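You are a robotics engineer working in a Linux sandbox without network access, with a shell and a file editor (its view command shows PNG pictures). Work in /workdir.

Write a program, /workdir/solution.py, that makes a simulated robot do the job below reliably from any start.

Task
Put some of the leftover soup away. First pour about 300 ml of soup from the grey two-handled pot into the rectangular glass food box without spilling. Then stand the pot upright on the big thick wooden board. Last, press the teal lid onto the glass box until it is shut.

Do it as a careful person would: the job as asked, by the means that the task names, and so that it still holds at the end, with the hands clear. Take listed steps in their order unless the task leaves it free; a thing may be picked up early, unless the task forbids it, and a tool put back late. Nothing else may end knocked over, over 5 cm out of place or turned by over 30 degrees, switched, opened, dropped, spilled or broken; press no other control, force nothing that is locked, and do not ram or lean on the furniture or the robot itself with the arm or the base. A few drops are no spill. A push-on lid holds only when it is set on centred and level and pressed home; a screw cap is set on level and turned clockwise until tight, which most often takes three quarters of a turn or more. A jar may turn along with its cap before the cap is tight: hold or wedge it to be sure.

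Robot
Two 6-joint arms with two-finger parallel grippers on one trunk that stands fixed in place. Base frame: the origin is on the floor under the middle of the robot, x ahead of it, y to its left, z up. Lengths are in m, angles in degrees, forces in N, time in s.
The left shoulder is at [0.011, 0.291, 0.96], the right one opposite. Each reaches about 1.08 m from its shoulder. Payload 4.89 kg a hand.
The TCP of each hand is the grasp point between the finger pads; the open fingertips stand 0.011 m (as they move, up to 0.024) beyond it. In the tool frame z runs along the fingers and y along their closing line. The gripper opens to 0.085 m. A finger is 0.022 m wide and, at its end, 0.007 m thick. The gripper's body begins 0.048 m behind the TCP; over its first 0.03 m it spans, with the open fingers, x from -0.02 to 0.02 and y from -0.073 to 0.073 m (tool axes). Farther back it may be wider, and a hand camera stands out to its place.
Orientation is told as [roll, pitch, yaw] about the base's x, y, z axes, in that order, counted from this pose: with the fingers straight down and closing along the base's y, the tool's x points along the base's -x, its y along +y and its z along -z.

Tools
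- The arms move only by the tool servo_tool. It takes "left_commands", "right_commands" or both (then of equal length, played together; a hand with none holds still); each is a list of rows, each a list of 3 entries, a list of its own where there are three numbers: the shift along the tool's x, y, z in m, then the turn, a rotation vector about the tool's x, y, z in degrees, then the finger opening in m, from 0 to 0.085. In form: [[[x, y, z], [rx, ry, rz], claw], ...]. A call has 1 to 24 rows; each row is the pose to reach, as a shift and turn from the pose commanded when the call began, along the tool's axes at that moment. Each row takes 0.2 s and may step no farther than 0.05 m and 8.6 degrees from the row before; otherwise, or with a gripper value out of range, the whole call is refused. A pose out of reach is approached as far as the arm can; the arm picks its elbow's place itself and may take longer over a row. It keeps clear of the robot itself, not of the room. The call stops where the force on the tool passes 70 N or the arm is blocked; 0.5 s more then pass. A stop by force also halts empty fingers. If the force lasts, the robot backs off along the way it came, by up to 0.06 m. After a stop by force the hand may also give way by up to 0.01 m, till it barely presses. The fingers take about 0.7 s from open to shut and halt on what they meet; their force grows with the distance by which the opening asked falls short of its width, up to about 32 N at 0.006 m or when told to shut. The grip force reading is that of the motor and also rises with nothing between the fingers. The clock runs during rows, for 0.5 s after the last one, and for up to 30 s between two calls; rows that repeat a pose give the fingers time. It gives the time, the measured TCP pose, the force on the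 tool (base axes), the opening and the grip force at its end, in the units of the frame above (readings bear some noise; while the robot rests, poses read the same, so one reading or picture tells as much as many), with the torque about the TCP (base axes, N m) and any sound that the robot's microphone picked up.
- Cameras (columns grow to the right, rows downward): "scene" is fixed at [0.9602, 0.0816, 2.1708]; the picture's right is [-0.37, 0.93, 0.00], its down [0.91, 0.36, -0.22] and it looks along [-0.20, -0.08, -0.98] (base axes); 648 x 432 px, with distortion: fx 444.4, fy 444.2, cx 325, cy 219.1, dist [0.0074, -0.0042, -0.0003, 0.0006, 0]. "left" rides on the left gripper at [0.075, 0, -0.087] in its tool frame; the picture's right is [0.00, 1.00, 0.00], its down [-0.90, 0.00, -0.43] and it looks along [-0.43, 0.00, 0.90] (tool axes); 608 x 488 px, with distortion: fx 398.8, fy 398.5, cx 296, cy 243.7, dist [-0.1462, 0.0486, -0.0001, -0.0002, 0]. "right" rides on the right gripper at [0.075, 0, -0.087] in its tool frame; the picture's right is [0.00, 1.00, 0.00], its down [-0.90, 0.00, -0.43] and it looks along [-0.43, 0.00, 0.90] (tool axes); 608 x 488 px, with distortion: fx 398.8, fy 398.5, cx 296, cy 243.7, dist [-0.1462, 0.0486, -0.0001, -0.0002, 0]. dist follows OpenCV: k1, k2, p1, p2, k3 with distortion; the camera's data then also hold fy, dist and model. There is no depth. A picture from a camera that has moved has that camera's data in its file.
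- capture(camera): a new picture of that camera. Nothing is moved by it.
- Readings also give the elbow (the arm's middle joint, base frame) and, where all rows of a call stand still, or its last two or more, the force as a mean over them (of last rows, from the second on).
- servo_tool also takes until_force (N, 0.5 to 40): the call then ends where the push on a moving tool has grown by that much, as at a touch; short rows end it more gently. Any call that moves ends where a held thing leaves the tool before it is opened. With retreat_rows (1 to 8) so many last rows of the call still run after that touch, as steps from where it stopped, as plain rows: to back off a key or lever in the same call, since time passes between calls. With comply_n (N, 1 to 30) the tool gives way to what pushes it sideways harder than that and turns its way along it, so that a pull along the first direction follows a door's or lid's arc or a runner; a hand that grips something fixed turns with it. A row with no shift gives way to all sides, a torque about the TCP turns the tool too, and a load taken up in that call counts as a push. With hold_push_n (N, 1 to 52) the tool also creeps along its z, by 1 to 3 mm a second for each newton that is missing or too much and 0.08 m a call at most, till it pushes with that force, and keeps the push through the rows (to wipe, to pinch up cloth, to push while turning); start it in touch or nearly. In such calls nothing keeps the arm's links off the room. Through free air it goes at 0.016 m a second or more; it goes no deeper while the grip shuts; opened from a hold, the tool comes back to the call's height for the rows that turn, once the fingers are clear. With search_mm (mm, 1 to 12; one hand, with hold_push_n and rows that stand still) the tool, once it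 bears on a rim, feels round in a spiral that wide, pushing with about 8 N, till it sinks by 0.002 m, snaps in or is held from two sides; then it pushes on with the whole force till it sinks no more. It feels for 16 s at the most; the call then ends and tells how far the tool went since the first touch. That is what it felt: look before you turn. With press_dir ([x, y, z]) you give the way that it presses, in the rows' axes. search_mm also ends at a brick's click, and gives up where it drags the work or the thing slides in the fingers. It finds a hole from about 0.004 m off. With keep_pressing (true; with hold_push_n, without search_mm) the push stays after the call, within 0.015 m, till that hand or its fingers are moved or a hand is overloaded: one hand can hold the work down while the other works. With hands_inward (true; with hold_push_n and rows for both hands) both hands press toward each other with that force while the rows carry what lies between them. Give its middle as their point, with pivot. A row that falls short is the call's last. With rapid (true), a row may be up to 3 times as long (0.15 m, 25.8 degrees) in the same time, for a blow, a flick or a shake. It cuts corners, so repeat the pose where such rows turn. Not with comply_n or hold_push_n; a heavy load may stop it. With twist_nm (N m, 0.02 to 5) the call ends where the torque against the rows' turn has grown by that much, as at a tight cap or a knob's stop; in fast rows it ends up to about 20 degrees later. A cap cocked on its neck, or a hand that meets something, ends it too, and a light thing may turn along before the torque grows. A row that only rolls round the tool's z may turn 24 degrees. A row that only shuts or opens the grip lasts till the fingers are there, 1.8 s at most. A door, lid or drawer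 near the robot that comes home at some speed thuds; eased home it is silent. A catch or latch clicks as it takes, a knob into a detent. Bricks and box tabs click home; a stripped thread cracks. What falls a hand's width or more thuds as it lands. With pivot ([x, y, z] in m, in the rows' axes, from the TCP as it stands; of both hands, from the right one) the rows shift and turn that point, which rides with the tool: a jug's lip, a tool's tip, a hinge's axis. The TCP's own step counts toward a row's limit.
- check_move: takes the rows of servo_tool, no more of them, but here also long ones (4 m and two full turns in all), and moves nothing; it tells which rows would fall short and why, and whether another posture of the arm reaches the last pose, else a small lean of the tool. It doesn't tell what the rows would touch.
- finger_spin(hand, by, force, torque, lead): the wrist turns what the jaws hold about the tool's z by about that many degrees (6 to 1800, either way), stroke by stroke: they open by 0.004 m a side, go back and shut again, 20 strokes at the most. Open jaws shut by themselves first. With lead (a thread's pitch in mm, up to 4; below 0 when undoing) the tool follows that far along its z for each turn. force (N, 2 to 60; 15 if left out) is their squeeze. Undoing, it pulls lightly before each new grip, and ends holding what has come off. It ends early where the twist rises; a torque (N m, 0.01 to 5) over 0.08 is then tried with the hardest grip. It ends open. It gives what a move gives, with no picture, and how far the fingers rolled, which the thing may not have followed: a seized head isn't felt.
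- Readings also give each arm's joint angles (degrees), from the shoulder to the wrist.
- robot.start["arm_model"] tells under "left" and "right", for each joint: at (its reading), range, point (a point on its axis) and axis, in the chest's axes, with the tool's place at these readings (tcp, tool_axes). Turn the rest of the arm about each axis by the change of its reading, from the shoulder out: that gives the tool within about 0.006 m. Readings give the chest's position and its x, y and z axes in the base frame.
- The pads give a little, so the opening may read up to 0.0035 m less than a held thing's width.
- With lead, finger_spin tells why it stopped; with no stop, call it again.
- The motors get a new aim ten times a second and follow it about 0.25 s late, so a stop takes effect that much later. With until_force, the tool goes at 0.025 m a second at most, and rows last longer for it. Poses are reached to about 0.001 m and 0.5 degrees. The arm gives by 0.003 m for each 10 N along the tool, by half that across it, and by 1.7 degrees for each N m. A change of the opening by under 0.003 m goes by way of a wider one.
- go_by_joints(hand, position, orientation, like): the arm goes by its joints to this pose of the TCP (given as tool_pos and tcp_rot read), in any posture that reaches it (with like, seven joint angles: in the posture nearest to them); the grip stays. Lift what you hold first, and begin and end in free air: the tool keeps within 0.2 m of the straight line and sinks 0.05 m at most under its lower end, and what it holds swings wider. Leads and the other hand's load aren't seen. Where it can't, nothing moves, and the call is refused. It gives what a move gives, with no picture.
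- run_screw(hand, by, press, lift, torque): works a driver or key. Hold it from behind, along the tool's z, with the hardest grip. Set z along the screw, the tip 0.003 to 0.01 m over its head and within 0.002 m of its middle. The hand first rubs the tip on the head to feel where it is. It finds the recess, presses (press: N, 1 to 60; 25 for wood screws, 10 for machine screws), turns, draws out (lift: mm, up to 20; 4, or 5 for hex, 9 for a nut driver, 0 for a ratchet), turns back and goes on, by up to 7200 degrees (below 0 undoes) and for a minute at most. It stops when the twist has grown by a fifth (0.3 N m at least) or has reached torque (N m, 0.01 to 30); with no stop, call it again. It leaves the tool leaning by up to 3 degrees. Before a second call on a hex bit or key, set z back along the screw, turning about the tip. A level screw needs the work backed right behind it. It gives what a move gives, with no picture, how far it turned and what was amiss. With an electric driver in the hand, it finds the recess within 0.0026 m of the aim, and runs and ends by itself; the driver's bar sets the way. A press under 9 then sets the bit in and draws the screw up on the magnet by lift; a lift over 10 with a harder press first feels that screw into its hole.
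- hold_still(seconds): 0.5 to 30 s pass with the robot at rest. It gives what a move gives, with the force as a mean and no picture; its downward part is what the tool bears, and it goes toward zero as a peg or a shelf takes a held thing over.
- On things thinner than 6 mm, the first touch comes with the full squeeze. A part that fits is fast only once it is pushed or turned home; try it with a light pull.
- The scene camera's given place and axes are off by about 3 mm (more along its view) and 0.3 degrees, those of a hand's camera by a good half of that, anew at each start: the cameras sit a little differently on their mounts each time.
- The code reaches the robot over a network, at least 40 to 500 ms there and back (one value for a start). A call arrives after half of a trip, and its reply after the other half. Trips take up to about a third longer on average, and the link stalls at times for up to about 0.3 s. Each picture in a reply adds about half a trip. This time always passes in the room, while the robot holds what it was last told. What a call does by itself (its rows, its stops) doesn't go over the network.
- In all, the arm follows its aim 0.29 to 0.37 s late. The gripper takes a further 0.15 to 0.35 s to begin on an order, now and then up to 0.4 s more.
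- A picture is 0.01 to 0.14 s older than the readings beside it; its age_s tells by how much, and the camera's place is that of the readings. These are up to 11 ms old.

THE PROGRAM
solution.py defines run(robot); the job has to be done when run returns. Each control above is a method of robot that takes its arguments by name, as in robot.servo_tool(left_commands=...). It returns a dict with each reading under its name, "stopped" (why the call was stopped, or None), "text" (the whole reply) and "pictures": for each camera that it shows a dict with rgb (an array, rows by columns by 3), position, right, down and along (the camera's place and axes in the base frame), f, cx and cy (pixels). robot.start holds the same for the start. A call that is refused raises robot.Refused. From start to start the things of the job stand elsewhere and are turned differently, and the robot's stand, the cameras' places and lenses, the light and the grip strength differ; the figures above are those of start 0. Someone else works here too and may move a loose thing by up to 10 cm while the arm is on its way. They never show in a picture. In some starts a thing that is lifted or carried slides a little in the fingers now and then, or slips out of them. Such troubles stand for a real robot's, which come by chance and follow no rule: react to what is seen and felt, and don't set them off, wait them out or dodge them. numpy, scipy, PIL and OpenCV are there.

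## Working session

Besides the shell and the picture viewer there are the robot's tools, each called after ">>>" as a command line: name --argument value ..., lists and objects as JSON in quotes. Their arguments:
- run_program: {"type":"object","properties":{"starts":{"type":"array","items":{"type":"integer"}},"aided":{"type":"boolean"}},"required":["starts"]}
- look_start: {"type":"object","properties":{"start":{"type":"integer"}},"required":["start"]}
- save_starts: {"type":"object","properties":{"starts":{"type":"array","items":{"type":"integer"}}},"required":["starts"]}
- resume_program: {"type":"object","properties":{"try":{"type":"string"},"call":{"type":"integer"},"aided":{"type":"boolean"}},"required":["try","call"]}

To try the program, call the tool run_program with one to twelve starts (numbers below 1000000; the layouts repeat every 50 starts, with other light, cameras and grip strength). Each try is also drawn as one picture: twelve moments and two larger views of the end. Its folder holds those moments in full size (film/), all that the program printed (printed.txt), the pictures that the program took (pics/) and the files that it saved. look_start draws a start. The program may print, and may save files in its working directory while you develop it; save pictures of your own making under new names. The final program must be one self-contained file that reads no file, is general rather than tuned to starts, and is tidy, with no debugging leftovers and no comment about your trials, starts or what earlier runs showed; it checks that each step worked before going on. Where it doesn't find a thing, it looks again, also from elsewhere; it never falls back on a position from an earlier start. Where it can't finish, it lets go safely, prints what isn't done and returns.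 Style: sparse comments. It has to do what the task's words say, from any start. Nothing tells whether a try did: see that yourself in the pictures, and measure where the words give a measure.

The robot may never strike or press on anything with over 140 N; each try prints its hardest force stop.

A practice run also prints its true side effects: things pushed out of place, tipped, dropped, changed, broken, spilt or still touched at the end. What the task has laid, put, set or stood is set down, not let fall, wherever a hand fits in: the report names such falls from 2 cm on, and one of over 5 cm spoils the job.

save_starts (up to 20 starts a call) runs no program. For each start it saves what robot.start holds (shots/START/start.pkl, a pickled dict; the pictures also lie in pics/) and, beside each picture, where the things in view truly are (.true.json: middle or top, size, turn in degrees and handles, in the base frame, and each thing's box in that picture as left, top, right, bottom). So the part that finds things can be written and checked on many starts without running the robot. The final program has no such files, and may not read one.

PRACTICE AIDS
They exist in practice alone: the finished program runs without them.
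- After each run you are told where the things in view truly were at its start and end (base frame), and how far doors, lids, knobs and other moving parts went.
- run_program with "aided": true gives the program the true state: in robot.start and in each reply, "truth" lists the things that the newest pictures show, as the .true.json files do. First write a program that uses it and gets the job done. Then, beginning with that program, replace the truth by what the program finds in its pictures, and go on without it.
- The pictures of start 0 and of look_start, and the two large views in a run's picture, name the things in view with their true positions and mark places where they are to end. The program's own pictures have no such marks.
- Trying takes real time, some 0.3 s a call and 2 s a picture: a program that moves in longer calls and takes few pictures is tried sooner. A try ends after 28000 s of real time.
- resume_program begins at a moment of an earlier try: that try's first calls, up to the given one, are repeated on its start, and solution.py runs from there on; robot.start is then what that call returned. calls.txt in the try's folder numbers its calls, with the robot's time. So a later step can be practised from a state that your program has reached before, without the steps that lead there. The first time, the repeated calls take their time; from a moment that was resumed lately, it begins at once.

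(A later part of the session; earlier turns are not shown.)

View /workdir/dev/m.png

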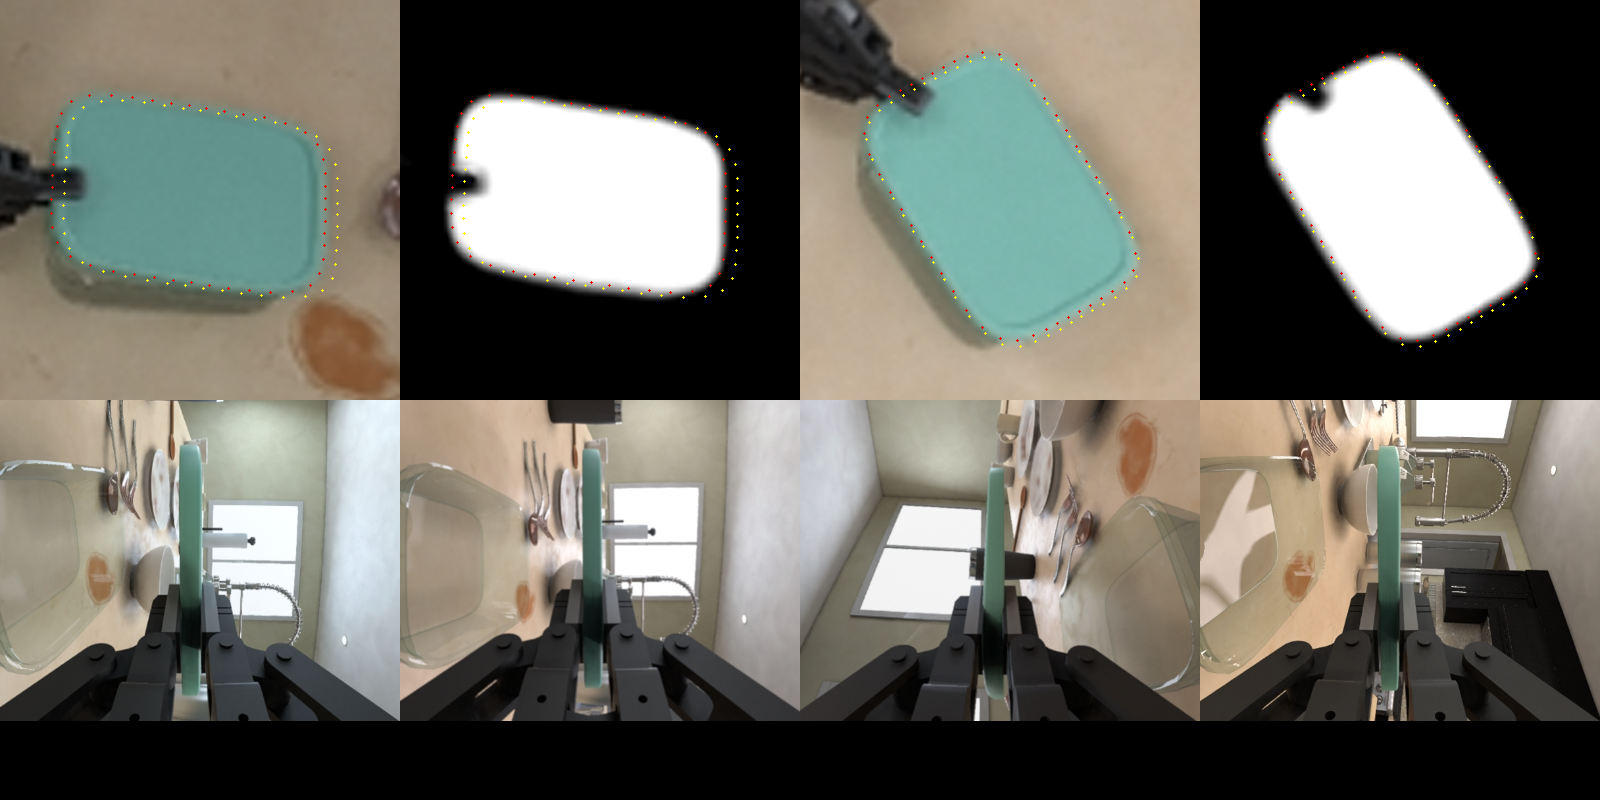

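```bash
cd /workdir && ls && wc -l src/* dev/*.py && cat src/a_geom.py src/b_vision.py
```

```text
dev
pics
runs
shots
solution.py
src
start0
   99 src/a_geom.py
  182 src/b_vision.py
  140 src/c_arms.py
  222 src/d_plan.py
   72 src/e_eyes.py
  162 src/f_pot.py
  150 src/g_lid.py
   12 dev/cues.py
   63 dev/dbg.py
   19 dev/e1.py
   26 dev/e2.py
   31 dev/e3.py
   36 dev/e4.py
   36 dev/e5.py
   20 dev/e6.py
   15 dev/e7.py
   41 dev/feas.py
   18 dev/feat.py
   97 dev/lib0.py
   10 dev/mont.py
   14 dev/ov.py
   13 dev/run_dry.py
   17 dev/run_pot.py
   10 dev/tl.py
   16 dev/tp.py
   19 dev/tv.py
   21 dev/vis0.py
   27 dev/x1.py
   56 dev/x2.py
   10 dev/x3.py
 1654 total
"""Pour 300 ml of soup into the glass box, stand the pot on the board, press the lid on."""
import itertools

import cv2
import numpy as np
from scipy.spatial.transform import Rotation

HANDS = ("left", "right")
SIDE = {"left": 1, "right": -1}
X, Y, Z = np.eye(3)
FINGERS_DOWN = np.diag([-1.0, 1.0, -1.0])

COUNTER_Z = 0.92
POT_RADIUS, POT_FOOT_RADIUS = 0.121, 0.112
HANDLE_REACH, HANDLE_HEIGHT, RIM_OVER_HANDLE = 0.158, 0.088, 0.010
BOX_HALF, BOX_HEIGHT = (0.097, 0.067), 0.059
LID_HALF, LID_HALF_THICK = (0.102, 0.0705), 0.005
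BOARD_HALF, BOARD_TOP = (0.21, 0.188), 0.042
FINGERTIP = 0.024


class Failure(Exception):
    pass


def unit(v):
    v = np.asarray(v, float)
    return v / np.linalg.norm(v, axis=-1, keepdims=True)


def shift(x=0.0, y=0.0, z=0.0):
    T = np.eye(4)
    T[:3, 3] = x, y, z
    return T


def turn(axis, degrees):
    T = np.eye(4)
    T[:3, :3] = Rotation.from_rotvec(unit(axis) * np.radians(degrees)).as_matrix()
    return T


def pose(position, rotation):
    T = shift(*position)
    T[:3, :3] = rotation
    return T


def flat(x, y, z, yaw):
    return shift(x, y, z) @ turn(Z, yaw)


def raised(T, z):
    return shift(z=z - T[2, 3]) @ T


def aimed(position, z, y):
    z = unit(z)
    y = unit(y - z * np.dot(y, z))
    return pose(position, np.column_stack([np.cross(y, z), y, z]))


def yaw_of(T):
    return np.degrees(np.arctan2(T[1, 0], T[0, 0]))


def place(T, points):
    return np.asarray(points) @ np.swapaxes(T[..., :3, :3], -1, -2) + T[..., None, :3, 3]


def apart(A, B):
    angle = Rotation.from_matrix(A[:3, :3].T @ B[:3, :3]).magnitude()
    return np.linalg.norm(A[:3, 3] - B[:3, 3]), np.degrees(angle)


def blend(A, B, s):
    w = Rotation.from_matrix(A[:3, :3].T @ B[:3, :3]).as_rotvec()
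    return pose((1 - s) * A[:3, 3] + s * B[:3, 3], A[:3, :3] @ Rotation.from_rotvec(s * w).as_matrix())


def like_turned(T, other):
    """Of the two half turns of a symmetric thing, the one nearer to the other pose."""
    return T if T[:3, 0] @ other[:3, 0] >= 0 else T @ turn(Z, 180)


def differs(A, B, metres, degrees):
    distance, angle = apart(like_turned(A, B), B)
    return distance > metres or angle > degrees


def ramp(value, low, high):
    return np.clip((value - low) / (high - low), 0, 1)


def outline(half, power, z=0.0, count=96):
    t = (np.arange(count) + 0.5) * 2 * np.pi / count
    c, s = np.cos(t), np.sin(t)
    r = (np.abs(c) ** power + np.abs(s) ** power) ** (-1 / power)
    return np.column_stack([half[0] * r * c, half[1] * r * s, np.full(count, z)])


# ---------------------------------------------------------------- vision

class Shape:
    """A thing as its top and bottom outlines, the colour cue that fills it and the least contrast of a true fit."""

    def __init__(self, name, cue, least, height, top, bottom=None, wires=None):
        self.name, self.cue, self.least, self.height, self.top, self.wires = name, cue, least, height, top, wires
        self.bottom = top if bottom is None else bottom


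def handle_wires():
    half = np.array([[0.036, 0.130, -0.003], [0.035, 0.138, -0.002], [0.033, 0.147, -0.001], [0.028, 0.155, 0],
                     [0.020, 0.158, 0], [0.012, 0.158, 0], [0.004, 0.158, 0]])
    one = np.vstack([half, half[::-1] * [-1, 1, 1]])
    return np.stack([one, one * [-1, -1, 1]])


POT = Shape("pot", "soup", 0.33, HANDLE_HEIGHT, outline((0.1165, 0.1165), 2, RIM_OVER_HANDLE), wires=handle_wires())
EMPTY_BOX = Shape("glass box", "glass", 0.18, BOX_HEIGHT, outline(BOX_HALF, 5), outline((0.087, 0.059), 5, -BOX_HEIGHT))
FILLED_BOX = Shape("glass box", "soup in glass", 0.3, BOX_HEIGHT, outline((0.0857, 0.0588), 4.8, -0.037))
LID = Shape("lid", "teal", 0.33, LID_HALF_THICK, outline(LID_HALF, 5, 0.004), outline(LID_HALF, 5, -LID_HALF_THICK))
BOARD = Shape("board", "wood", 0.14, 0.025, outline(BOARD_HALF, 40))
WORK_AREA = np.stack(np.meshgrid(np.arange(0.40, 1.30, 0.005), np.arange(-0.90, 0.85, 0.005), indexing="ij"), -1)


def at_height(xy, z):
    return np.concatenate([xy, np.full(xy.shape[:-1] + (1,), z)], -1)


class View:
    """A picture as colour cues relative to the counter's own colour. NaN marks what can't be judged."""

    def __init__(self, picture, correction=0.0):
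        self.picture = picture
        self.eye = np.asarray(picture["position"], float) + correction
        rgb = cv2.GaussianBlur(picture["rgb"].astype(np.float32), (0, 0), 0.7)
        red, green, blue = np.log(rgb + 4).transpose(2, 0, 1)
        layers = [green - red, green - blue, blue, rgb[..., 0]]
        g, y, v, r = (self.sample(layer, at_height(WORK_AREA[45:130, 130:290], COUNTER_Z)) for layer in layers)
        plain = (np.abs(g + 0.11) < 0.15) & (np.abs(y - 0.17) < 0.18) & (v > 3.9)

        def usual(values, where, default):
            return np.median(values[where]) if where.sum() > 150 else default

        clipped = (rgb[..., 0] > 248) & (rgb[..., 1] > 205)
        g = np.where(clipped, 0, layers[0] - usual(g, plain & (r < 248), -0.12))
        y = layers[1] - usual(y, plain & (r < 248), 0.16)
        v = layers[2] - usual(v, plain, 4.9)
        self.greenness, self.lightness = g, v
        teal = ramp(g, 0.15, 0.45) * ramp(y, -0.32, -0.24) * ramp(v, -1.1, -0.8)

        def unless(mask, cue):
            return np.where(cv2.dilate(mask.astype(np.uint8), np.ones((3, 3), np.uint8)) > 0, np.nan, cue)

        self.cues = {
            "soup": ramp(-g, 0.10, 0.38),
            "soup in glass": unless(g > 0.14, ramp(-g, 0.10, 0.34)),
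            "wire": ramp(g, 0.08, 0.25) * ramp(-v, 0.0, 0.3),
            "teal": teal,
            "glass": unless((g > 0.14) | (g < -0.07) | (v < -0.6) | (y < -0.1),
                            np.where(clipped, 0.6 * ramp(-v, 0.0, 0.15), ramp(g, -0.02, 0.07))),
            "wood": unless((g > 0.08) | (g < -0.16) | (v < -0.9), ramp(y, 0.01, 0.09) * ramp(v, -0.5, -0.35)),
        }

    def pixels(self, points):
        p = self.picture
        d = points - self.eye
        depth = d @ p["along"]
        depth = np.where(depth > 0.02, depth, np.nan)
        x, y = d @ p["right"] / depth, d @ p["down"] / depth
        k1, k2, p1, p2, k3 = p["dist"]
        r2 = x * x + y * y
        gain = np.where(r2 < 2.2, 1 + r2 * (k1 + r2 * (k2 + r2 * k3)), np.nan)
        return np.stack([p["cx"] + p["f"] * (x * gain + 2 * p1 * x * y + p2 * (r2 + 2 * x * x)),
                         p["cy"] + p["fy"] * (y * gain + p1 * (r2 + 2 * y * y) + 2 * p2 * x * y)], -1)

    @staticmethod
    def read(image, uv):
        rows = np.nan_to_num(uv, nan=-9.0).astype(np.float32).reshape(-1, uv.shape[-2], 2)
        values = cv2.remap(np.ascontiguousarray(image, np.float32), rows, None, cv2.INTER_LINEAR, borderValue=np.nan)
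        return values.reshape(uv.shape[:-1])

    def sample(self, image, points):
        return self.read(image, self.pixels(points))

    def across(self, image, curve, offsets):
        """Values beside a curve, at offsets in pixels; positive is outside of a counter-clockwise one."""
        uv = self.pixels(curve)
        step = unit(np.gradient(uv, axis=-2) + 1e-9)
        normal = np.stack([-step[..., 1], step[..., 0]], -1)
        return np.stack([self.read(image, uv + d * normal) for d in offsets])

    def match(self, shape, poses, width):
        """Edge contrast along the silhouette, for each pose: its sum and the share that could be judged."""
        top, bottom = place(poses, shape.top), place(poses, shape.bottom)
        scale = self.picture["f"] / np.linalg.norm(top[0].mean(0) - self.eye)
        offsets = max(width * scale, 2.0) * np.array([0.2, 0.6, 1.0])
        wall = np.cross(np.gradient(top, axis=-2), top - bottom)
        wall_seen = ((self.eye - top) * wall).sum(-1) > 0
        image = self.cues[shape.cue]
        contrast = [(self.across(image, c, -offsets) - self.across(image, c, offsets)).mean(0) for c in (top, bottom)]
        contrast = np.where(wall_seen, contrast[1], contrast[0])
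        score, share = np.nan_to_num(contrast).mean(-1), np.isfinite(contrast).mean(-1)
        if shape.wires is not None:
            score = 0.75 * score + 0.25 * self.wire_match(shape, poses, 0.0055 * scale)
        return score, share

    def wire_match(self, shape, poses, radius):
        offsets = radius * np.array([-0.6, 0, 0.6, -1.9, 1.9])
        values = self.across(self.cues["wire"], place(poses[:, None], shape.wires), offsets)
        return np.nan_to_num(values[:3].mean(0) - values[3:].mean(0)).mean((-1, -2))


def nudged(T, steps):
    out = np.repeat(T[None], len(steps), 0)
    out[:, :3, :3] = Rotation.from_rotvec(np.outer(np.radians(steps[:, 2]), Z)).as_matrix() @ T[:3, :3]
    out[:, :2, 3] += steps[:, :2]
    return out


def refine(views, shape, guess, widths=(0.012, 0.004)):
    """Shift and turn a pose till its outline fits the views best. Gives the pose and its contrast in each view."""
    moves = np.array(list(itertools.product((0, -1, 1), repeat=3))) * [1, 1, 57 / np.abs(shape.top).max()]
    best = guess
    for width in widths:
        step = width / 2
        for _ in range(40):
            poses = nudged(best, step * moves)
            scores = np.mean([view.match(shape, poses, width)[0] for view in views], 0)
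            best = poses[scores.argmax()]
            if scores.argmax() == 0:
                step /= 2
                if step < width / 20:
                    break
    return best, np.array([view.match(shape, best[None], widths[-1])[0][0] for view in views])


def search(views, shape, near=None, within=0.16):
    """Template search over the counter, or near a pose and at its height, then a fit of the outline."""
    z = COUNTER_Z + shape.height if near is None else near[2, 3]
    level = z + (shape.top[0, 2] + shape.bottom[0, 2]) / 2
    layers = np.stack([view.sample(view.cues[shape.cue], at_height(WORK_AREA, level)) for view in views])
    known = np.isfinite(layers).sum(0).astype(np.float32)
    total = np.nansum(layers, 0).astype(np.float32)
    radius = int(np.linalg.norm(shape.top[:, :2], axis=1).max() / 0.005) + 8
    allowed = (WORK_AREA[..., 0] > 0.5) & (WORK_AREA[..., 0] < 1.1) & (np.abs(WORK_AREA[..., 1]) < 0.7)
    if near is not None:
        allowed &= np.linalg.norm(WORK_AREA - near[:2, 3], axis=-1) < within

    def mean_under(kernel):
        sums = [cv2.filter2D(layer, -1, kernel / kernel.sum(), borderType=cv2.BORDER_CONSTANT) for layer in (total, known)]
        return sums[0] / (sums[1] + 0.02), np.minimum(sums[1], 1)

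    found = []
    for yaw in range(0, 180 if shape.wires is None else 1, 6):
        corners = place(turn(Z, yaw), shape.top)[:, 1::-1] / 0.005 + radius
        inside = cv2.fillPoly(np.zeros((2 * radius + 1,) * 2, np.float32), [np.round(corners * 16).astype(np.int32)], 1, shift=4)
        wide, close = (cv2.dilate(inside, cv2.getStructuringElement(cv2.MORPH_ELLIPSE, (n, n))) for n in (13, 5))
        (inner, inner_share), (outer, outer_share) = mean_under(inside), mean_under(wide - close)
        score = (inner - outer) * inner_share * outer_share * allowed
        cell = np.unravel_index(score.argmax(), score.shape)
        found.append((score[cell], flat(*WORK_AREA[cell], z, yaw)))
    guesses = []
    for _, T in sorted(found, key=lambda f: -f[0]):
        if len(guesses) < 3 and all(differs(T, other, 0.03, 15) for other in guesses):
            guesses.append(T)
    if shape.wires is not None:
        centred = refine(views, Shape(shape.name, shape.cue, shape.least, shape.height, shape.top), guesses[0])[0]
        turned = nudged(centred, np.outer(np.arange(0, 180, 2.0), Z))
        guesses = [turned[np.sum([view.match(shape, turned, 0.004)[0] for view in views], 0).argmax()]]
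    return max((refine(views, shape, T) for T in guesses), key=lambda fit: fit[1].sum())


def counter_edge(view, y_from, y_to):
    """The x of the counter's front edge, where its plain colour begins."""
    xs, ys = np.arange(0.42, 0.72, 0.001), np.linspace(y_from, y_to, 60)
    plain = ramp(view.lightness, -0.5, -0.15) * ramp(view.greenness, 0.14, 0.08)
    rows = view.sample(plain, at_height(np.stack(np.meshgrid(xs, ys, indexing="ij"), -1), COUNTER_Z))
    rise = np.nan_to_num(rows[6:] - rows[:-6]).mean(1)
    return xs[3 + cv2.GaussianBlur(rise, (0, 0), 2).argmax()]
```

```bash
cd /workdir && cat src/c_arms.py src/d_plan.py
```

```text
# ---------------------------------------------------------------- arms

ARM_BASE = np.array([0.06, -0.42, 0.96])
UPPER_ARM, FOREARM, WRIST_SIDE, WRIST_LINK, WRIST_TO_TCP = 0.425, 0.392, 0.134, 0.1, 0.242
JOINT_LOW, JOINT_HIGH = np.array([[-170, -95, -90, -66, -150, -175], [170, 112, 158, 273, 150, 175]])
CAMERA = pose([0.075, 0, -0.087], np.column_stack([Y, [-0.9029, 0, -0.43], [-0.43, 0, 0.9029]]))
FULLY_OPEN = 0.085


def mirrored(x, y, z):
    return [[a * x, b * y, z] for a in (-1, 1) for b in (-1, 1)]


FINGER_HULL = np.array(mirrored(0.011, 0.022, 0.022) + mirrored(0.011, 0.033, -0.015))
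BODY_HULL = np.array(mirrored(0.02, 0.052, -0.048) + mirrored(0.02, 0.067, -0.08) + mirrored(0.035, 0.035, -0.11)
                     + mirrored(0.035, 0.035, -0.17) + [[0.1, y, z] for y in (-0.025, 0.025) for z in (-0.07, -0.115)])


class Posture:
    """Inverse kinematics for any array of tool poses. Room is the margin to reach and joint limits, in m."""

    def __init__(self, hand, T, flipped=False):
        T = np.asarray(T)
        mirror = np.array([1, -SIDE[hand], 1])
        x, z, tcp = (T[..., :3, k] * mirror for k in (0, 2, 3))
        wrist = tcp - WRIST_TO_TCP * z - ARM_BASE
        spread = np.hypot(wrist[..., 0], wrist[..., 1])
        q1 = np.arctan2(wrist[..., 1], wrist[..., 0]) - np.arcsin(np.minimum(WRIST_SIDE / spread, 1))
        ahead = np.stack([np.cos(q1), np.sin(q1), 0 * q1], -1)
        aside = np.cross(Z, ahead)
        cos5 = np.clip((z * aside).sum(-1), -1 + 1e-9, 1 - 1e-9)
        q5 = np.arccos(cos5) * np.where(flipped, -1, 1)
        link = np.cross((z - aside * cos5[..., None]) / np.sin(q5)[..., None], aside)
        knuckle = wrist - WRIST_LINK * link
        out, up = (knuckle * ahead).sum(-1), knuckle[..., 2]
        reach = np.hypot(out, up)
        q3 = np.arccos(np.clip((reach ** 2 - UPPER_ARM ** 2 - FOREARM ** 2) / (2 * UPPER_ARM * FOREARM), -1, 1))
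        q2 = np.arctan2(out, up) - np.arctan2(FOREARM * np.sin(q3), UPPER_ARM + FOREARM * np.cos(q3))
        q4 = q2 + q3 - np.arctan2(-link[..., 2], (link * ahead).sum(-1))
        q6 = np.arctan2(-(x * np.cross(z, link)).sum(-1), -(x * link).sum(-1))
        q = np.degrees(np.stack([q1, q2, q3, q4, q5, q6], -1))
        q[..., 3] = (q[..., 3] + 76) % 360 - 76
        spare_angle = np.minimum(np.minimum(q - JOINT_LOW, JOINT_HIGH - q).min(-1), np.abs(q[..., 4]) - 8)
        elbow = UPPER_ARM * (np.sin(q2)[..., None] * ahead + np.cos(q2)[..., None] * Z)
        self.angles = q
        self.room = np.minimum(UPPER_ARM + FOREARM - reach, spare_angle / 250)
        self.wrist_above = link[..., 2] < -0.8
        self.joints = (np.stack([elbow, knuckle - WRIST_SIDE * aside, knuckle, wrist, tcp - ARM_BASE], -2) + ARM_BASE) * mirror

    def line(self):
        shares = np.linspace(0, 1, 6)[:, None, None]
        return ((1 - shares) * self.joints[:-1] + shares * self.joints[1:]).reshape(-1, 3)

    def is_smooth(self):
        return self.room.min() > 0 and np.abs(np.diff(self.angles, axis=0)).max(initial=0) < 30


def eased(start, goal, step, angle):
    """Poses that leave and arrive gently, at most a step and an angle apart."""
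    distance, degrees = apart(start, goal)
    count = int(np.ceil(np.pi / 2 * max(distance / step, degrees / angle, 1)))
    return [blend(start, goal, (1 - np.cos(np.pi * k / count)) / 2) for k in range(1, count + 1)]


class Arms:
    def __init__(self, robot):
        self.robot, self.reading, self.sounds = robot, dict(robot.start), []
        self.aim = {hand: self.pose(hand) for hand in HANDS}
        self.opening = {hand: float(np.clip(self.width(hand), 0, FULLY_OPEN)) for hand in HANDS}

    def pose(self, hand):
        rotation = Rotation.from_euler("xyz", self.reading[hand + "_tcp_rot"], degrees=True).as_matrix()
        return pose(self.reading[hand + "_tool_pos"], rotation @ FINGERS_DOWN)

    def width(self, hand):
        return self.reading[hand + "_grip_width"]

    def force(self, hand):
        return np.array(self.reading[hand + "_contact_force"], float)

    def is_flipped(self, hand):
        return self.reading[hand + "_joint angles"][5] < 0

    def posture(self, hand):
        return Posture(hand, self.aim[hand], self.is_flipped(hand))

    def note(self, reply, hands):
        self.reading.update(reply)
        self.sounds += [str(reply["heard"])] if reply.get("heard") else []
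        short = [hand for hand in hands if any(key.startswith(hand + " hand out of reach") for key in reply)]
        for hand in hands if reply["stopped"] else short:
            self.aim[hand] = self.pose(hand)
        return not reply["stopped"] and not short

    def follow(self, paths, **options):
        """Play a list of poses for each hand, one pose a row. False if a stop or the reach ended it."""
        for first in range(0, len(next(iter(paths.values()))), 24):
            commands = {}
            for hand, path in paths.items():
                rows = np.linalg.inv(self.aim[hand]) @ np.array(path[first:first + 24])
                turns = Rotation.from_matrix(rows[:, :3, :3]).as_rotvec(degrees=True)
                commands[hand + "_commands"] = [[row[:3, 3].tolist(), w.tolist(), self.opening[hand]] for row, w in zip(rows, turns)]
            reply = self.robot.servo_tool(**commands, **options)
            self.aim.update({hand: path[first:first + 24][-1] for hand, path in paths.items()})
            if not self.note(reply, paths):
                return False
        return True

    def move(self, goals, step=0.045, angle=8.0, **options):
        paths = {hand: eased(self.aim[hand], goal, step, angle) for hand, goal in goals.items()}
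        count = max(map(len, paths.values()))
        return self.follow({hand: path + path[-1:] * (count - len(path)) for hand, path in paths.items()}, **options)

    def move_by(self, hands, offset, **options):
        return self.move({hand: shift(*offset) @ self.aim[hand] for hand in hands}, **options)

    def travel(self, hand, goal, flipped=False):
        """Through free air: straight where the posture allows it, else by the joints."""
        if flipped == self.is_flipped(hand) and Posture(hand, eased(self.aim[hand], goal, 0.045, 8.0), flipped).is_smooth():
            if self.move({hand: goal}):
                return True
        like = np.insert(Posture(hand, goal, flipped).angles, 2, 0.0)
        orientation = Rotation.from_matrix(goal[:3, :3] @ FINGERS_DOWN).as_euler("xyz", degrees=True)
        try:
            reply = self.robot.go_by_joints(hand=hand, position=goal[:3, 3].tolist(), orientation=orientation.tolist(), like=like.tolist())
        except self.robot.Refused:
            return False
        self.aim[hand] = goal
        return self.note(reply, [hand]) and flipped == self.is_flipped(hand)

    def set_fingers(self, hands, opening):
        self.opening.update(dict.fromkeys(hands, opening))
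        self.follow({hand: [self.aim[hand]] for hand in hands})

    def feel(self, seconds):
        """The force on each hand, as a mean over a rest."""
        self.note(self.robot.hold_still(seconds=seconds), ())
        return {hand: np.array(self.reading[hand + "_mean force"], float) for hand in HANDS}


# ---------------------------------------------------------------- planning

CARRY_Z = COUNTER_Z + BOX_HEIGHT + 0.160
STAND_Z = COUNTER_Z + BOARD_TOP + HANDLE_HEIGHT
STEEPEST_POUR = 62.0
DRAG_PIVOT = 0.055
ENOUGH_ROOM = 0.012


class Solid:
    """A rounded block that stands on the counter."""

    def __init__(self, T, half, rounding, top):
        self.T, self.half, self.rounding, self.top = T, np.array(half), rounding, top

    def beside(self, points):
        d = np.abs((points[..., :2] - self.T[:2, 3]) @ self.T[:2, :2]) - self.half + self.rounding
        return np.linalg.norm(np.maximum(d, 0), axis=-1) + np.minimum(d.max(-1), 0) - self.rounding

    def gap(self, points):
        return np.maximum(self.beside(points), points[..., 2] - self.top)


def counter_solid(edge):
    return Solid(shift(edge + 1), (1, 2), 0, COUNTER_Z)


def box_solid(box):
    return Solid(box, BOX_HALF, 0.025, box[2, 3])


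def board_solid(board):
    return Solid(board, BOARD_HALF, 0, COUNTER_Z + BOARD_TOP)


def pot_solid(pot):
    return Solid(pot, (POT_RADIUS, POT_RADIUS), POT_RADIUS, pot[2, 3] + RIM_OVER_HANDLE)


def room_for(hand, T, solids=(), flipped=False, hull=np.vstack([FINGER_HULL, BODY_HULL])):
    """The least margin, in m, to the arm's limits and to the solids."""
    posture = Posture(hand, T, flipped)
    room = posture.room
    for solid in solids:
        room = np.minimum(room, solid.gap(place(np.asarray(T), hull)).min(-1))
        room = np.minimum(room, solid.gap(posture.joints[..., 1:4, :]).min(-1) - 0.058)
    return room


def view_poses(hand, target, distance, lowest):
    """Reachable tool poses whose camera sees the target past the fingers, the steepest view first."""
    toward = np.degrees(np.arctan2(target[1] + SIDE[hand] * ARM_BASE[1], target[0] - ARM_BASE[0]))
    poses = []
    for slant, swing, roll in itertools.product(range(15, 60, 5), (0, -25, 25), (0, 140, -140)):
        sight = shift(*target) @ turn(Z, toward + swing) @ turn(Y, -slant) @ shift(0, 0, distance)
        camera = sight @ pose([0, 0, 0], np.column_stack([Y, X, -Z])) @ turn(Z, roll) @ turn(X, -8)
        poses.append((slant + 0.2 * abs(swing) + 0.1 * abs(roll), camera @ np.linalg.inv(CAMERA)))
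    poses = np.array([T for _, T in sorted(poses, key=lambda p: p[0])])
    return poses[(Posture(hand, poses).room > ENOUGH_ROOM) & (poses[:, 2, 3] > lowest)]


def facing_ahead(T):
    return like_turned(T, np.eye(4))


def handle_grip(hand, slant, slope):
    """The tool in the pot's frame: from outside and behind, one finger under the handle and one over it."""
    s, a = SIDE[hand], np.radians(slant)
    level = aimed([0, 0, 0], [np.sin(a), -s * np.cos(a), 0], -s * Z)
    return shift(-0.004, s * HANDLE_REACH) @ turn(X, s * slope) @ level


HANDLE_GRIPS = [{hand: handle_grip(hand, slant, slope) for hand in HANDS}
                for slant, slope in ((35, 32), (45, 30), (35, 40), (22, 34), (45, 40), (55, 25), (55, 17))]


def carry_room(grips, pots, solids=()):
    return np.minimum(*(room_for(hand, np.asarray(pots) @ grips[hand], solids) for hand in HANDS))


def pouring(box, heading, tilt):
    """The pot's pose with its lip about over the middle of the box. The soup clings and lands behind the lip."""
    across = np.radians(heading - yaw_of(box))
    to_wall = 1 / np.hypot(np.cos(across) / BOX_HALF[0], np.sin(across) / BOX_HALF[1])
    lip = POT_RADIUS * np.cos(np.radians(tilt)) + RIM_OVER_HANDLE * np.sin(np.radians(tilt))
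    return flat(*box[:2, 3], CARRY_Z, heading) @ shift(0.01 - lip - 0.7 * (to_wall - BOX_HALF[1])) @ turn(Y, tilt)


def plan_pour(grips, box):
    headings = np.arange(-40, 41, 5)
    pots = [[pouring(box, heading, tilt) for tilt in (0, 30, 48, STEEPEST_POUR)] for heading in headings]
    room = carry_room(grips, pots).min(1)
    best = (np.minimum(room, 0.05) - 1e-4 * np.abs(headings)).argmax()
    return headings[best], room[best]


def plan_stand(grips, board):
    """The reachable place that lies deepest inside the board."""
    spots = place(board, at_height(np.stack(np.meshgrid(*2 * [np.arange(-0.12, 0.121, 0.01)]), -1).reshape(-1, 2), 0))
    depth = -board_solid(board).beside(spots)
    spots, depth = spots[depth > 0.085], depth[depth > 0.085]
    pots = np.array([[flat(x, y, STAND_Z, yaw) for yaw in range(-20, 41, 10)] for x, y, _ in spots])
    room = np.minimum(*(carry_room(grips, shift(z=lift) @ pots) for lift in (-0.025, 0.025)))
    worth = np.minimum(room + 0.5 * np.minimum(depth - 0.125, 0)[:, None], ENOUGH_ROOM)
    best = np.unravel_index((worth + 0.02 * depth[:, None] + 0.005 * room).argmax(), room.shape)
    return pots[best], worth[best]


def pick_room(grips, pots, solids):
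    pots = np.asarray(pots)
    before = {hand: grip @ shift(z=-0.06) for hand, grip in grips.items()}
    return np.min([carry_room(grips, pots, solids), carry_room(before, pots, solids),
                   carry_room(grips, shift(z=CARRY_Z - COUNTER_Z - HANDLE_HEIGHT) @ pots)], 0)


def plan_drag(pot, solids, edge, later_room):
    """Turn and shift the pot by one handle. It swings about a point beyond its middle, and can be pulled or pushed
    along the handles. Gives the hand, its poses and the room that the carry will have afterwards."""
    near = 1 if pot[0, 1] < 0 else -1
    start = np.degrees(np.arctan2(near * pot[1, 1], near * pot[0, 1])) % 360
    ends = np.concatenate([np.arange(60, 131, 10), np.arange(230, 301, 10)])
    end, pull, drift, last = np.array(list(itertools.product(
        ends, (-0.03, 0, 0.03, 0.06, 0.09, 0.12), (-0.05, -0.025, 0, 0.025, 0.05), (-0.03, 0, 0.03, 0.06)))).T
    phase = np.diff(np.clip(np.arange(21)[:, None] - [0, 4, 17], 0, [4, 13, 3]) / [4, 13, 3], axis=0, prepend=0)
    swing = np.radians(end - start)[:, None] * phase[:, 1]
    angle = np.radians(start) + swing.cumsum(1)
    outward = pull[:, None] * phase[:, 0] + drift[:, None] * np.abs(swing) + last[:, None] * phase[:, 2]
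    way = np.stack([np.cos(angle - swing / 2), np.sin(angle - swing / 2), 0 * angle], -1)
    centres = pot[:3, 3] + (outward[..., None] * way + DRAG_PIVOT * swing[..., None] * np.cross(Z, way)).cumsum(1)
    frames = np.tile(np.eye(4), angle.shape + (1, 1))
    frames[..., :3, :3] = Rotation.from_rotvec(angle.reshape(-1, 1) * Z).as_matrix().reshape(angle.shape + (3, 3))
    frames[..., :3, 3] = centres

    gaps = [solid.beside(centres) - POT_RADIUS for solid in solids] + [centres[..., 0] - edge - 0.09]
    crowding = sum(np.maximum(np.minimum(gap[:, :1], 0.025) - gap, 0).max(1) for gap in gaps)
    pushing = np.maximum(-outward, 0).sum(1)
    effort = 0.02 * np.abs(outward).sum(1) + 0.05 * pushing + 0.001 * np.abs(swing).sum(1)
    results = frames[:, -1] @ turn(Z, -90)
    results[results[:, 0, 0] < 0] @= turn(Z, 180)
    afterwards = np.max([np.minimum(pick_room(grips, results, solids), room + 0.02) for grips, room in zip(HANDLE_GRIPS, later_room)], 0)
    worth = np.minimum(afterwards, 0.03) - 2 * crowding - effort
    shortlist = np.argsort(-worth)[:60]
    options = []
    for hand, lean, roll in itertools.product(HANDS, (0, -20, 20), (90, -90)):
        tools = frames[shortlist] @ shift(HANDLE_REACH, 0, 0.004) @ turn(X, lean) @ turn(Y, 10) @ turn(Z, roll) @ pose([0, 0, 0], FINGERS_DOWN)
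        lifted = shift(z=0.09) @ tools[:, [0, -1]]
        posture = Posture(hand, tools)
        room = np.minimum(posture.room.min(1), Posture(hand, lifted).room.min(1))
        room -= np.abs(np.diff(posture.angles, axis=1)).max((1, 2)) > 40
        total = worth[shortlist] + 10 * np.minimum(room - 0.005, 0) - 1e-4 * abs(lean)
        best = total.argmax()
        options.append((total[best], hand, tools[best], results[shortlist[best]]))
    return max(options, key=lambda option: option[0])


LID_TILT = 6.3
LID_LIFT = 0.14
LID_SHORT = 0.09


def lid_grip(heading, upper, depth):
    """The tool in the lid's frame: level at its near end, one finger under the lid and one over it."""
    c, s = np.cos(np.radians(heading)), np.sin(np.radians(heading))
    return aimed([depth - LID_HALF[0] - 0.022 * c - 0.011 * abs(s), -0.05 * s, 0], [c, s, 0], upper * Z)


def lid_over(box, beyond, lift, tilt=LID_TILT):
    """The lid tipped about the far rim of the box."""
    return box @ shift(BOX_HALF[0] + beyond, 0, lift) @ turn(Y, tilt) @ shift(-BOX_HALF[0])


def level_room(tools):
    """For a level tool: the room along these poses with the wrist above it, and whether that posture is the flipped one."""
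    postures = [Posture("left", tools, flipped) for flipped in (False, True)]
    rooms = [posture.room.min() if posture.wrist_above.all() else -1 for posture in postures]
    return max(rooms), bool(np.argmax(rooms))


def plan_lay(grip, box):
    """The end of the box from which the lid is laid on: the room, the box's pose and the posture."""
    options = []
    for end in (box, box @ turn(Z, 180)):
        room, flipped = level_room(np.array([lid_over(end, *at) for at in ((0, 0.08), (0.006, 0), (-0.04, 0), (-0.04, 0.08))]) @ grip)
        options.append((room, end, flipped))
    return max(options, key=lambda option: option[0])


def plan_pick(lid, box, edge):
    """The grip on the overhanging lid that suits both picking and laying: the room, the grip and the posture."""
    depth = min(0.023, edge - place(lid, [[-LID_HALF[0], 0, 0]])[0, 0] - 0.008)
    options = [(-1, None, False)]
    for heading in range(-65, 46, 5) if depth > 0.013 else ():
        grip = lid_grip(heading, 1 if heading > -20 else -1, depth)
        tools = np.array([shift(back, 0, lift) @ lid @ grip for back in (-0.035, 0) for lift in (0, LID_LIFT)])
        room, flipped = level_room(tools)
        if counter_solid(edge).gap(place(tools, np.vstack([FINGER_HULL, BODY_HULL]))).min() > 0.005:
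            options.append((min(room, plan_lay(grip, box)[0], 0.03) - 5e-5 * abs(heading), grip, flipped))
    return max(options, key=lambda option: option[0])


def plan_slide(lid, box, edge):
    """The place at the counter's edge to which the lid is slid so that it overhangs."""
    options = []
    for y in np.arange(0.25, 0.56, 0.025):
        goal = flat(edge + LID_HALF[0] - 0.035, y, lid[2, 3], 0)
        sweep = place(np.array([blend(lid, goal, s) for s in np.linspace(0.1, 1, 10)]), LID.top)
        room = min(plan_pick(goal, box, edge)[0], box_solid(box).beside(sweep).min(), 0.02)
        options.append((room - 0.02 * abs(y - lid[1, 3]), goal))
    return max(options, key=lambda option: option[0])[1]


def plan_touch(places, apart_by):
    """A tool pose, in the lid's frame, for fingertips on the middle of the lid at each of these places."""
    options = []
    for lean, roll in itertools.product((0, 10, 20), range(-180, 180, 30)):
        tool = turn(Z, roll) @ turn(Y, -lean) @ pose([0, 0, 0], FINGERS_DOWN) @ shift(z=-apart_by)
        posture = Posture("left", np.array([shift(z=lift) @ T @ tool for T in places for lift in (0, 0.12)]))
        twist = np.abs(posture.angles[:, 5] - 90).max()
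        options.append((min(posture.room.min(), 0.02) - 4e-4 * lean - 2e-5 * twist, tool))
    return max(options, key=lambda option: option[0])[1]
```

```bash
cd /workdir && cat src/e_eyes.py src/f_pot.py
```

```text
# ---------------------------------------------------------------- looking

SAFE_Z = 1.16
PARKED = {hand: pose([0.40, 0.36 * SIDE[hand], 1.27], FINGERS_DOWN) for hand in HANDS}
SURVEY = {hand: shift(0.57, 0.25 * SIDE[hand], 1.35) @ turn(Y, -5) @ pose([0, 0, 0], FINGERS_DOWN) for hand in HANDS}


class Eyes:
    def __init__(self, robot, arms):
        self.robot, self.arms = robot, arms
        self.correction = {camera: np.zeros(3) for camera in HANDS + ("scene",)}

    def look(self, *cameras):
        return [View(self.robot.capture(camera=camera)["pictures"][camera], self.correction[camera]) for camera in cameras]

    def park(self, *hands):
        for hand in hands:
            low = SAFE_Z - self.arms.aim[hand][2, 3]
            if low > 0:
                self.arms.move_by([hand], low * Z)
            if differs(self.arms.aim[hand], PARKED[hand], 0.01, 3) or self.arms.is_flipped(hand):
                if not self.arms.travel(hand, PARKED[hand]):
                    raise Failure(f"the {hand} arm finds no way back")

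    def go(self, hand, goal, flipped=False):
        """Take an empty hand through free air, by way of its parking place where there is no direct way."""
        if self.arms.travel(hand, goal, flipped):
            return True
        self.park(hand)
        return self.arms.travel(hand, goal, flipped)

    def point(self, hand, target, distance=0.36, skip=0):
        """Bring a hand's camera to where it sees the target, clear of the other arm."""
        other = self.arms.posture(HANDS[hand == "left"]).line()
        for T in view_poses(hand, target, distance, SAFE_Z)[skip:]:
            if np.linalg.norm(Posture(hand, T).line()[:, None] - other, axis=-1).min() > 0.17:
                self.arms.opening[hand] = FULLY_OPEN
                return self.go(hand, T)
        return False

    @staticmethod
    def spot(views, shape, near=None):
        """The thing's pose in these views, or None."""
        fits = [search(views, shape, near)] + ([] if near is None else [refine(views, shape, near)])
        T, contrast = max(fits, key=lambda fit: fit[1].sum())
        return T if contrast.max() > shape.least else None

    def find(self, shape, views=(), near=None):
        """Use the views at hand, then look again from elsewhere."""
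        T = self.spot(views, shape, near) if views else None
        targets = [np.array([x, y, COUNTER_Z]) for x in (0.72, 0.9) for y in (0.25, -0.1, -0.45)]
        if near is not None:
            targets.insert(0, near[:3, 3])
        for target in targets:
            for hand in HANDS[::1 if target[1] > 0 else -1]:
                if T is None:
                    self.park(HANDS[hand == "left"])
                    self.point(hand, target, 0.45)
                    views = self.look(hand, "scene")
                    T = self.spot(views, shape, near) if near is not None else None
                    T = self.spot(views, shape) if T is None else T
        if T is None:
            raise Failure(f"the {shape.name} is nowhere to be seen")
        return T

    def align_scene(self, scene, shape, T):
        """The hand cameras are the more exact ones: shift the scene camera till it agrees with them on this thing."""
        seen, contrast = refine([scene], shape, T, (0.025, 0.012, 0.004))
        if contrast[0] > shape.least and not differs(seen, T, 0.03, 4):
            self.correction["scene"] = scene.eye - scene.picture["position"] + T[:3, 3] - seen[:3, 3]


# ---------------------------------------------------------------- the pot

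SOUP_WEIGHT = 3.0
HANDLE_OPENING = 0.03
HELD_HANDLE = (0.006, 0.02)


class PotWork:
    def __init__(self, arms, eyes):
        self.arms, self.eyes = arms, eyes
        self.grips = None
        self.poured = 0.0

    def survey(self):
        self.arms.opening.update(dict.fromkeys(HANDS, FULLY_OPEN))
        for hand in HANDS:
            self.arms.travel(hand, SURVEY[hand])
        *close, scene = self.eyes.look(*HANDS, "scene")
        self.edge = np.median([counter_edge(view, -0.25, 0.3) for view in close + [scene]])
        self.pot = facing_ahead(self.eyes.find(POT, close))
        self.eyes.align_scene(scene, POT, self.pot)
        views = close + [View(scene.picture, self.eyes.correction["scene"])]
        self.box = self.eyes.find(EMPTY_BOX, views)
        self.board = self.eyes.find(BOARD, views)

    def is_still_there(self, cameras):
        seen = self.eyes.spot(self.eyes.look(*cameras), POT, self.pot)
        return seen is not None and not differs(seen, self.pot, 0.007, 4)

    def holds_handle(self, hand):
        return HELD_HANDLE[0] < self.arms.width(hand) < HELD_HANDLE[1]

    def take(self):
        """Get both handles in the fingers, turning the pot on the counter first where they are out of reach."""
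        for attempt in range(9):
            self.survey()
            solids = [box_solid(self.box), board_solid(self.board)]
            later = [min(plan_pour(grips, self.box)[1], plan_stand(grips, self.board)[1]) for grips in HANDLE_GRIPS]
            rooms = [min(pick_room(grips, self.pot, solids), 0.015) + min(room - 0.01, 0) for grips, room in zip(HANDLE_GRIPS, later)]
            best = int(np.argmax(rooms))
            if rooms[best] - min(max(later) - 0.01, 0) > (0.008 if attempt < 3 else 0.002):
                if self.grasp(HANDLE_GRIPS[best]):
                    return
            else:
                self.drag(*plan_drag(self.pot, solids, self.edge, later)[1:3])
        raise Failure("the pot's handles could not be grasped")

    def drag(self, hand, path):
        arms = self.arms
        self.eyes.park(HANDS[hand == "left"])
        arms.opening[hand] = HANDLE_OPENING
        if not arms.travel(hand, shift(z=0.15) @ path[0]):
            return
        arms.move({hand: shift(z=0.06) @ path[0]})
        if self.is_still_there((hand, "scene")) and arms.move({hand: path[0]}, step=0.01, until_force=8):
            arms.set_fingers([hand], 0.0)
            if self.holds_handle(hand):
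                arms.follow({hand: [blend(A, B, s) for A, B in zip(path, path[1:]) for s in (0.5, 1.0)]})
            arms.set_fingers([hand], HANDLE_OPENING)
        arms.move_by([hand], 0.04 * Z, step=0.015)
        arms.move_by([hand], 0.11 * Z)

    def hands_at(self, pot, grips, back=0.0):
        return {hand: pot @ grips[hand] @ shift(z=-back) for hand in HANDS}

    def grasp(self, grips):
        arms = self.arms
        arms.opening.update(dict.fromkeys(HANDS, HANDLE_OPENING))
        if not all(arms.travel(hand, T) for hand, T in self.hands_at(shift(z=0.12) @ self.pot, grips, 0.06).items()):
            return False
        if (arms.move(self.hands_at(self.pot, grips, 0.06), step=0.03) and self.is_still_there(HANDS + ("scene",))
                and arms.move(self.hands_at(self.pot, grips), step=0.01, until_force=8)):
            arms.set_fingers(HANDS, 0.0)
            if all(map(self.holds_handle, HANDS)):
                self.grips = grips
                return True
        self.let_go()
        return False

    def let_go(self):
        arms = self.arms
        arms.set_fingers(HANDS, HANDLE_OPENING)
        self.grips = None
        arms.move({hand: arms.aim[hand] @ shift(z=-0.05) for hand in HANDS}, step=0.015)
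        arms.move_by(HANDS, 0.11 * Z)

    def carry(self, pots):
        arrived = self.arms.follow({hand: [pot @ self.grips[hand] for pot in pots] for hand in HANDS})
        self.pot = pots[-1] if arrived else self.arms.aim["left"] @ np.linalg.inv(self.grips["left"])
        if not all(map(self.holds_handle, HANDS)):
            raise Failure("a handle of the pot slipped out")
        if not arrived:
            raise Failure("the arms were stopped while they carried the pot")

    def carry_to(self, goal, step=0.03, angle=3.0):
        distance, degrees = apart(self.pot, goal)
        self.carry(eased(self.pot, goal, max(step, distance / 15.2), max(angle, degrees / 15.2)))

    def weight(self, seconds):
        return -sum(self.arms.feel(seconds).values())[2]

    def hover_over_box(self):
        for _ in range(4):
            self.heading = plan_pour(self.grips, self.box)[0]
            self.carry_to(pouring(self.box, self.heading, 0))
            seen = self.eyes.spot(self.eyes.look("scene"), EMPTY_BOX, self.box)
            if seen is None or not differs(seen, self.box, 0.012, 10):
                return
            self.box = seen
        raise Failure("the glass box doesn't stay in its place")

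    def tilt(self, start, end, speed):
        count = int(np.ceil(abs(end - start) / speed * np.pi / 2)) + 1
        shares = (1 - np.cos(np.pi * np.arange(1, count + 1) / count)) / 2
        self.carry([pouring(self.box, self.heading, start + s * (end - start)) for s in shares])
        return end

    def pour(self):
        """Tip the pot step by step and weigh what has left it."""
        self.carry_to(flat(*self.pot[:2, 3], CARRY_Z, yaw_of(self.pot)), step=0.015)
        self.eyes.look("scene", *HANDS)
        self.hover_over_box()
        self.eyes.look(*HANDS)
        if DRY: return
        full = np.mean([self.weight(30) for _ in range(2)])
        angle = self.tilt(0, 36, 2.5)
        while self.poured < SOUP_WEIGHT - 0.08 and angle < 80:
            missing = SOUP_WEIGHT - self.poured
            angle = self.tilt(angle, angle + np.clip(4.2 * missing, 0.6, 6), 0.8)
            self.weight(3)
            self.poured = full - self.weight(5 if missing > 2.6 else 25)
        self.tilt(angle, 0, 4.5)
        self.poured = full - self.weight(30)

    def stand_on_board(self):
        for _ in range(4):
            goal = plan_stand(self.grips, self.board)[0]
            halfway = blend(self.pot, goal, 0.5)
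            self.carry_to(flat(*halfway[:2, 3], self.pot[2, 3], yaw_of(halfway)))
            self.carry_to(shift(z=0.025) @ goal)
            seen = self.eyes.spot(self.eyes.look("scene"), BOARD, self.board)
            if seen is None or board_solid(seen).beside(goal[:3, 3]) < board_solid(self.board).beside(goal[:3, 3]) + 0.025:
                break
            self.board = seen
        self.set_down()

    def set_down(self):
        """Let each hand give way till it feels nothing, so that the pot settles on a sloping board too."""
        arms = self.arms
        arms.move_by(HANDS, (COUNTER_Z + HANDLE_HEIGHT - self.pot[2, 3]) * Z, step=0.006, until_force=5)
        for _ in range(20):
            forces = arms.feel(0.6)
            if max(map(np.linalg.norm, forces.values())) < 2.5:
                break
            goals = {}
            for hand, force in forces.items():
                twist = Rotation.from_rotvec(np.clip(arms.reading[hand + "_wrist_torque"], -1, 1) * 0.7, degrees=True)
                goals[hand] = pose(arms.aim[hand][:3, 3] + 0.0002 * np.clip(force, -15, 15), twist.as_matrix() @ arms.aim[hand][:3, :3])
            arms.move(goals)
        self.let_go()
```

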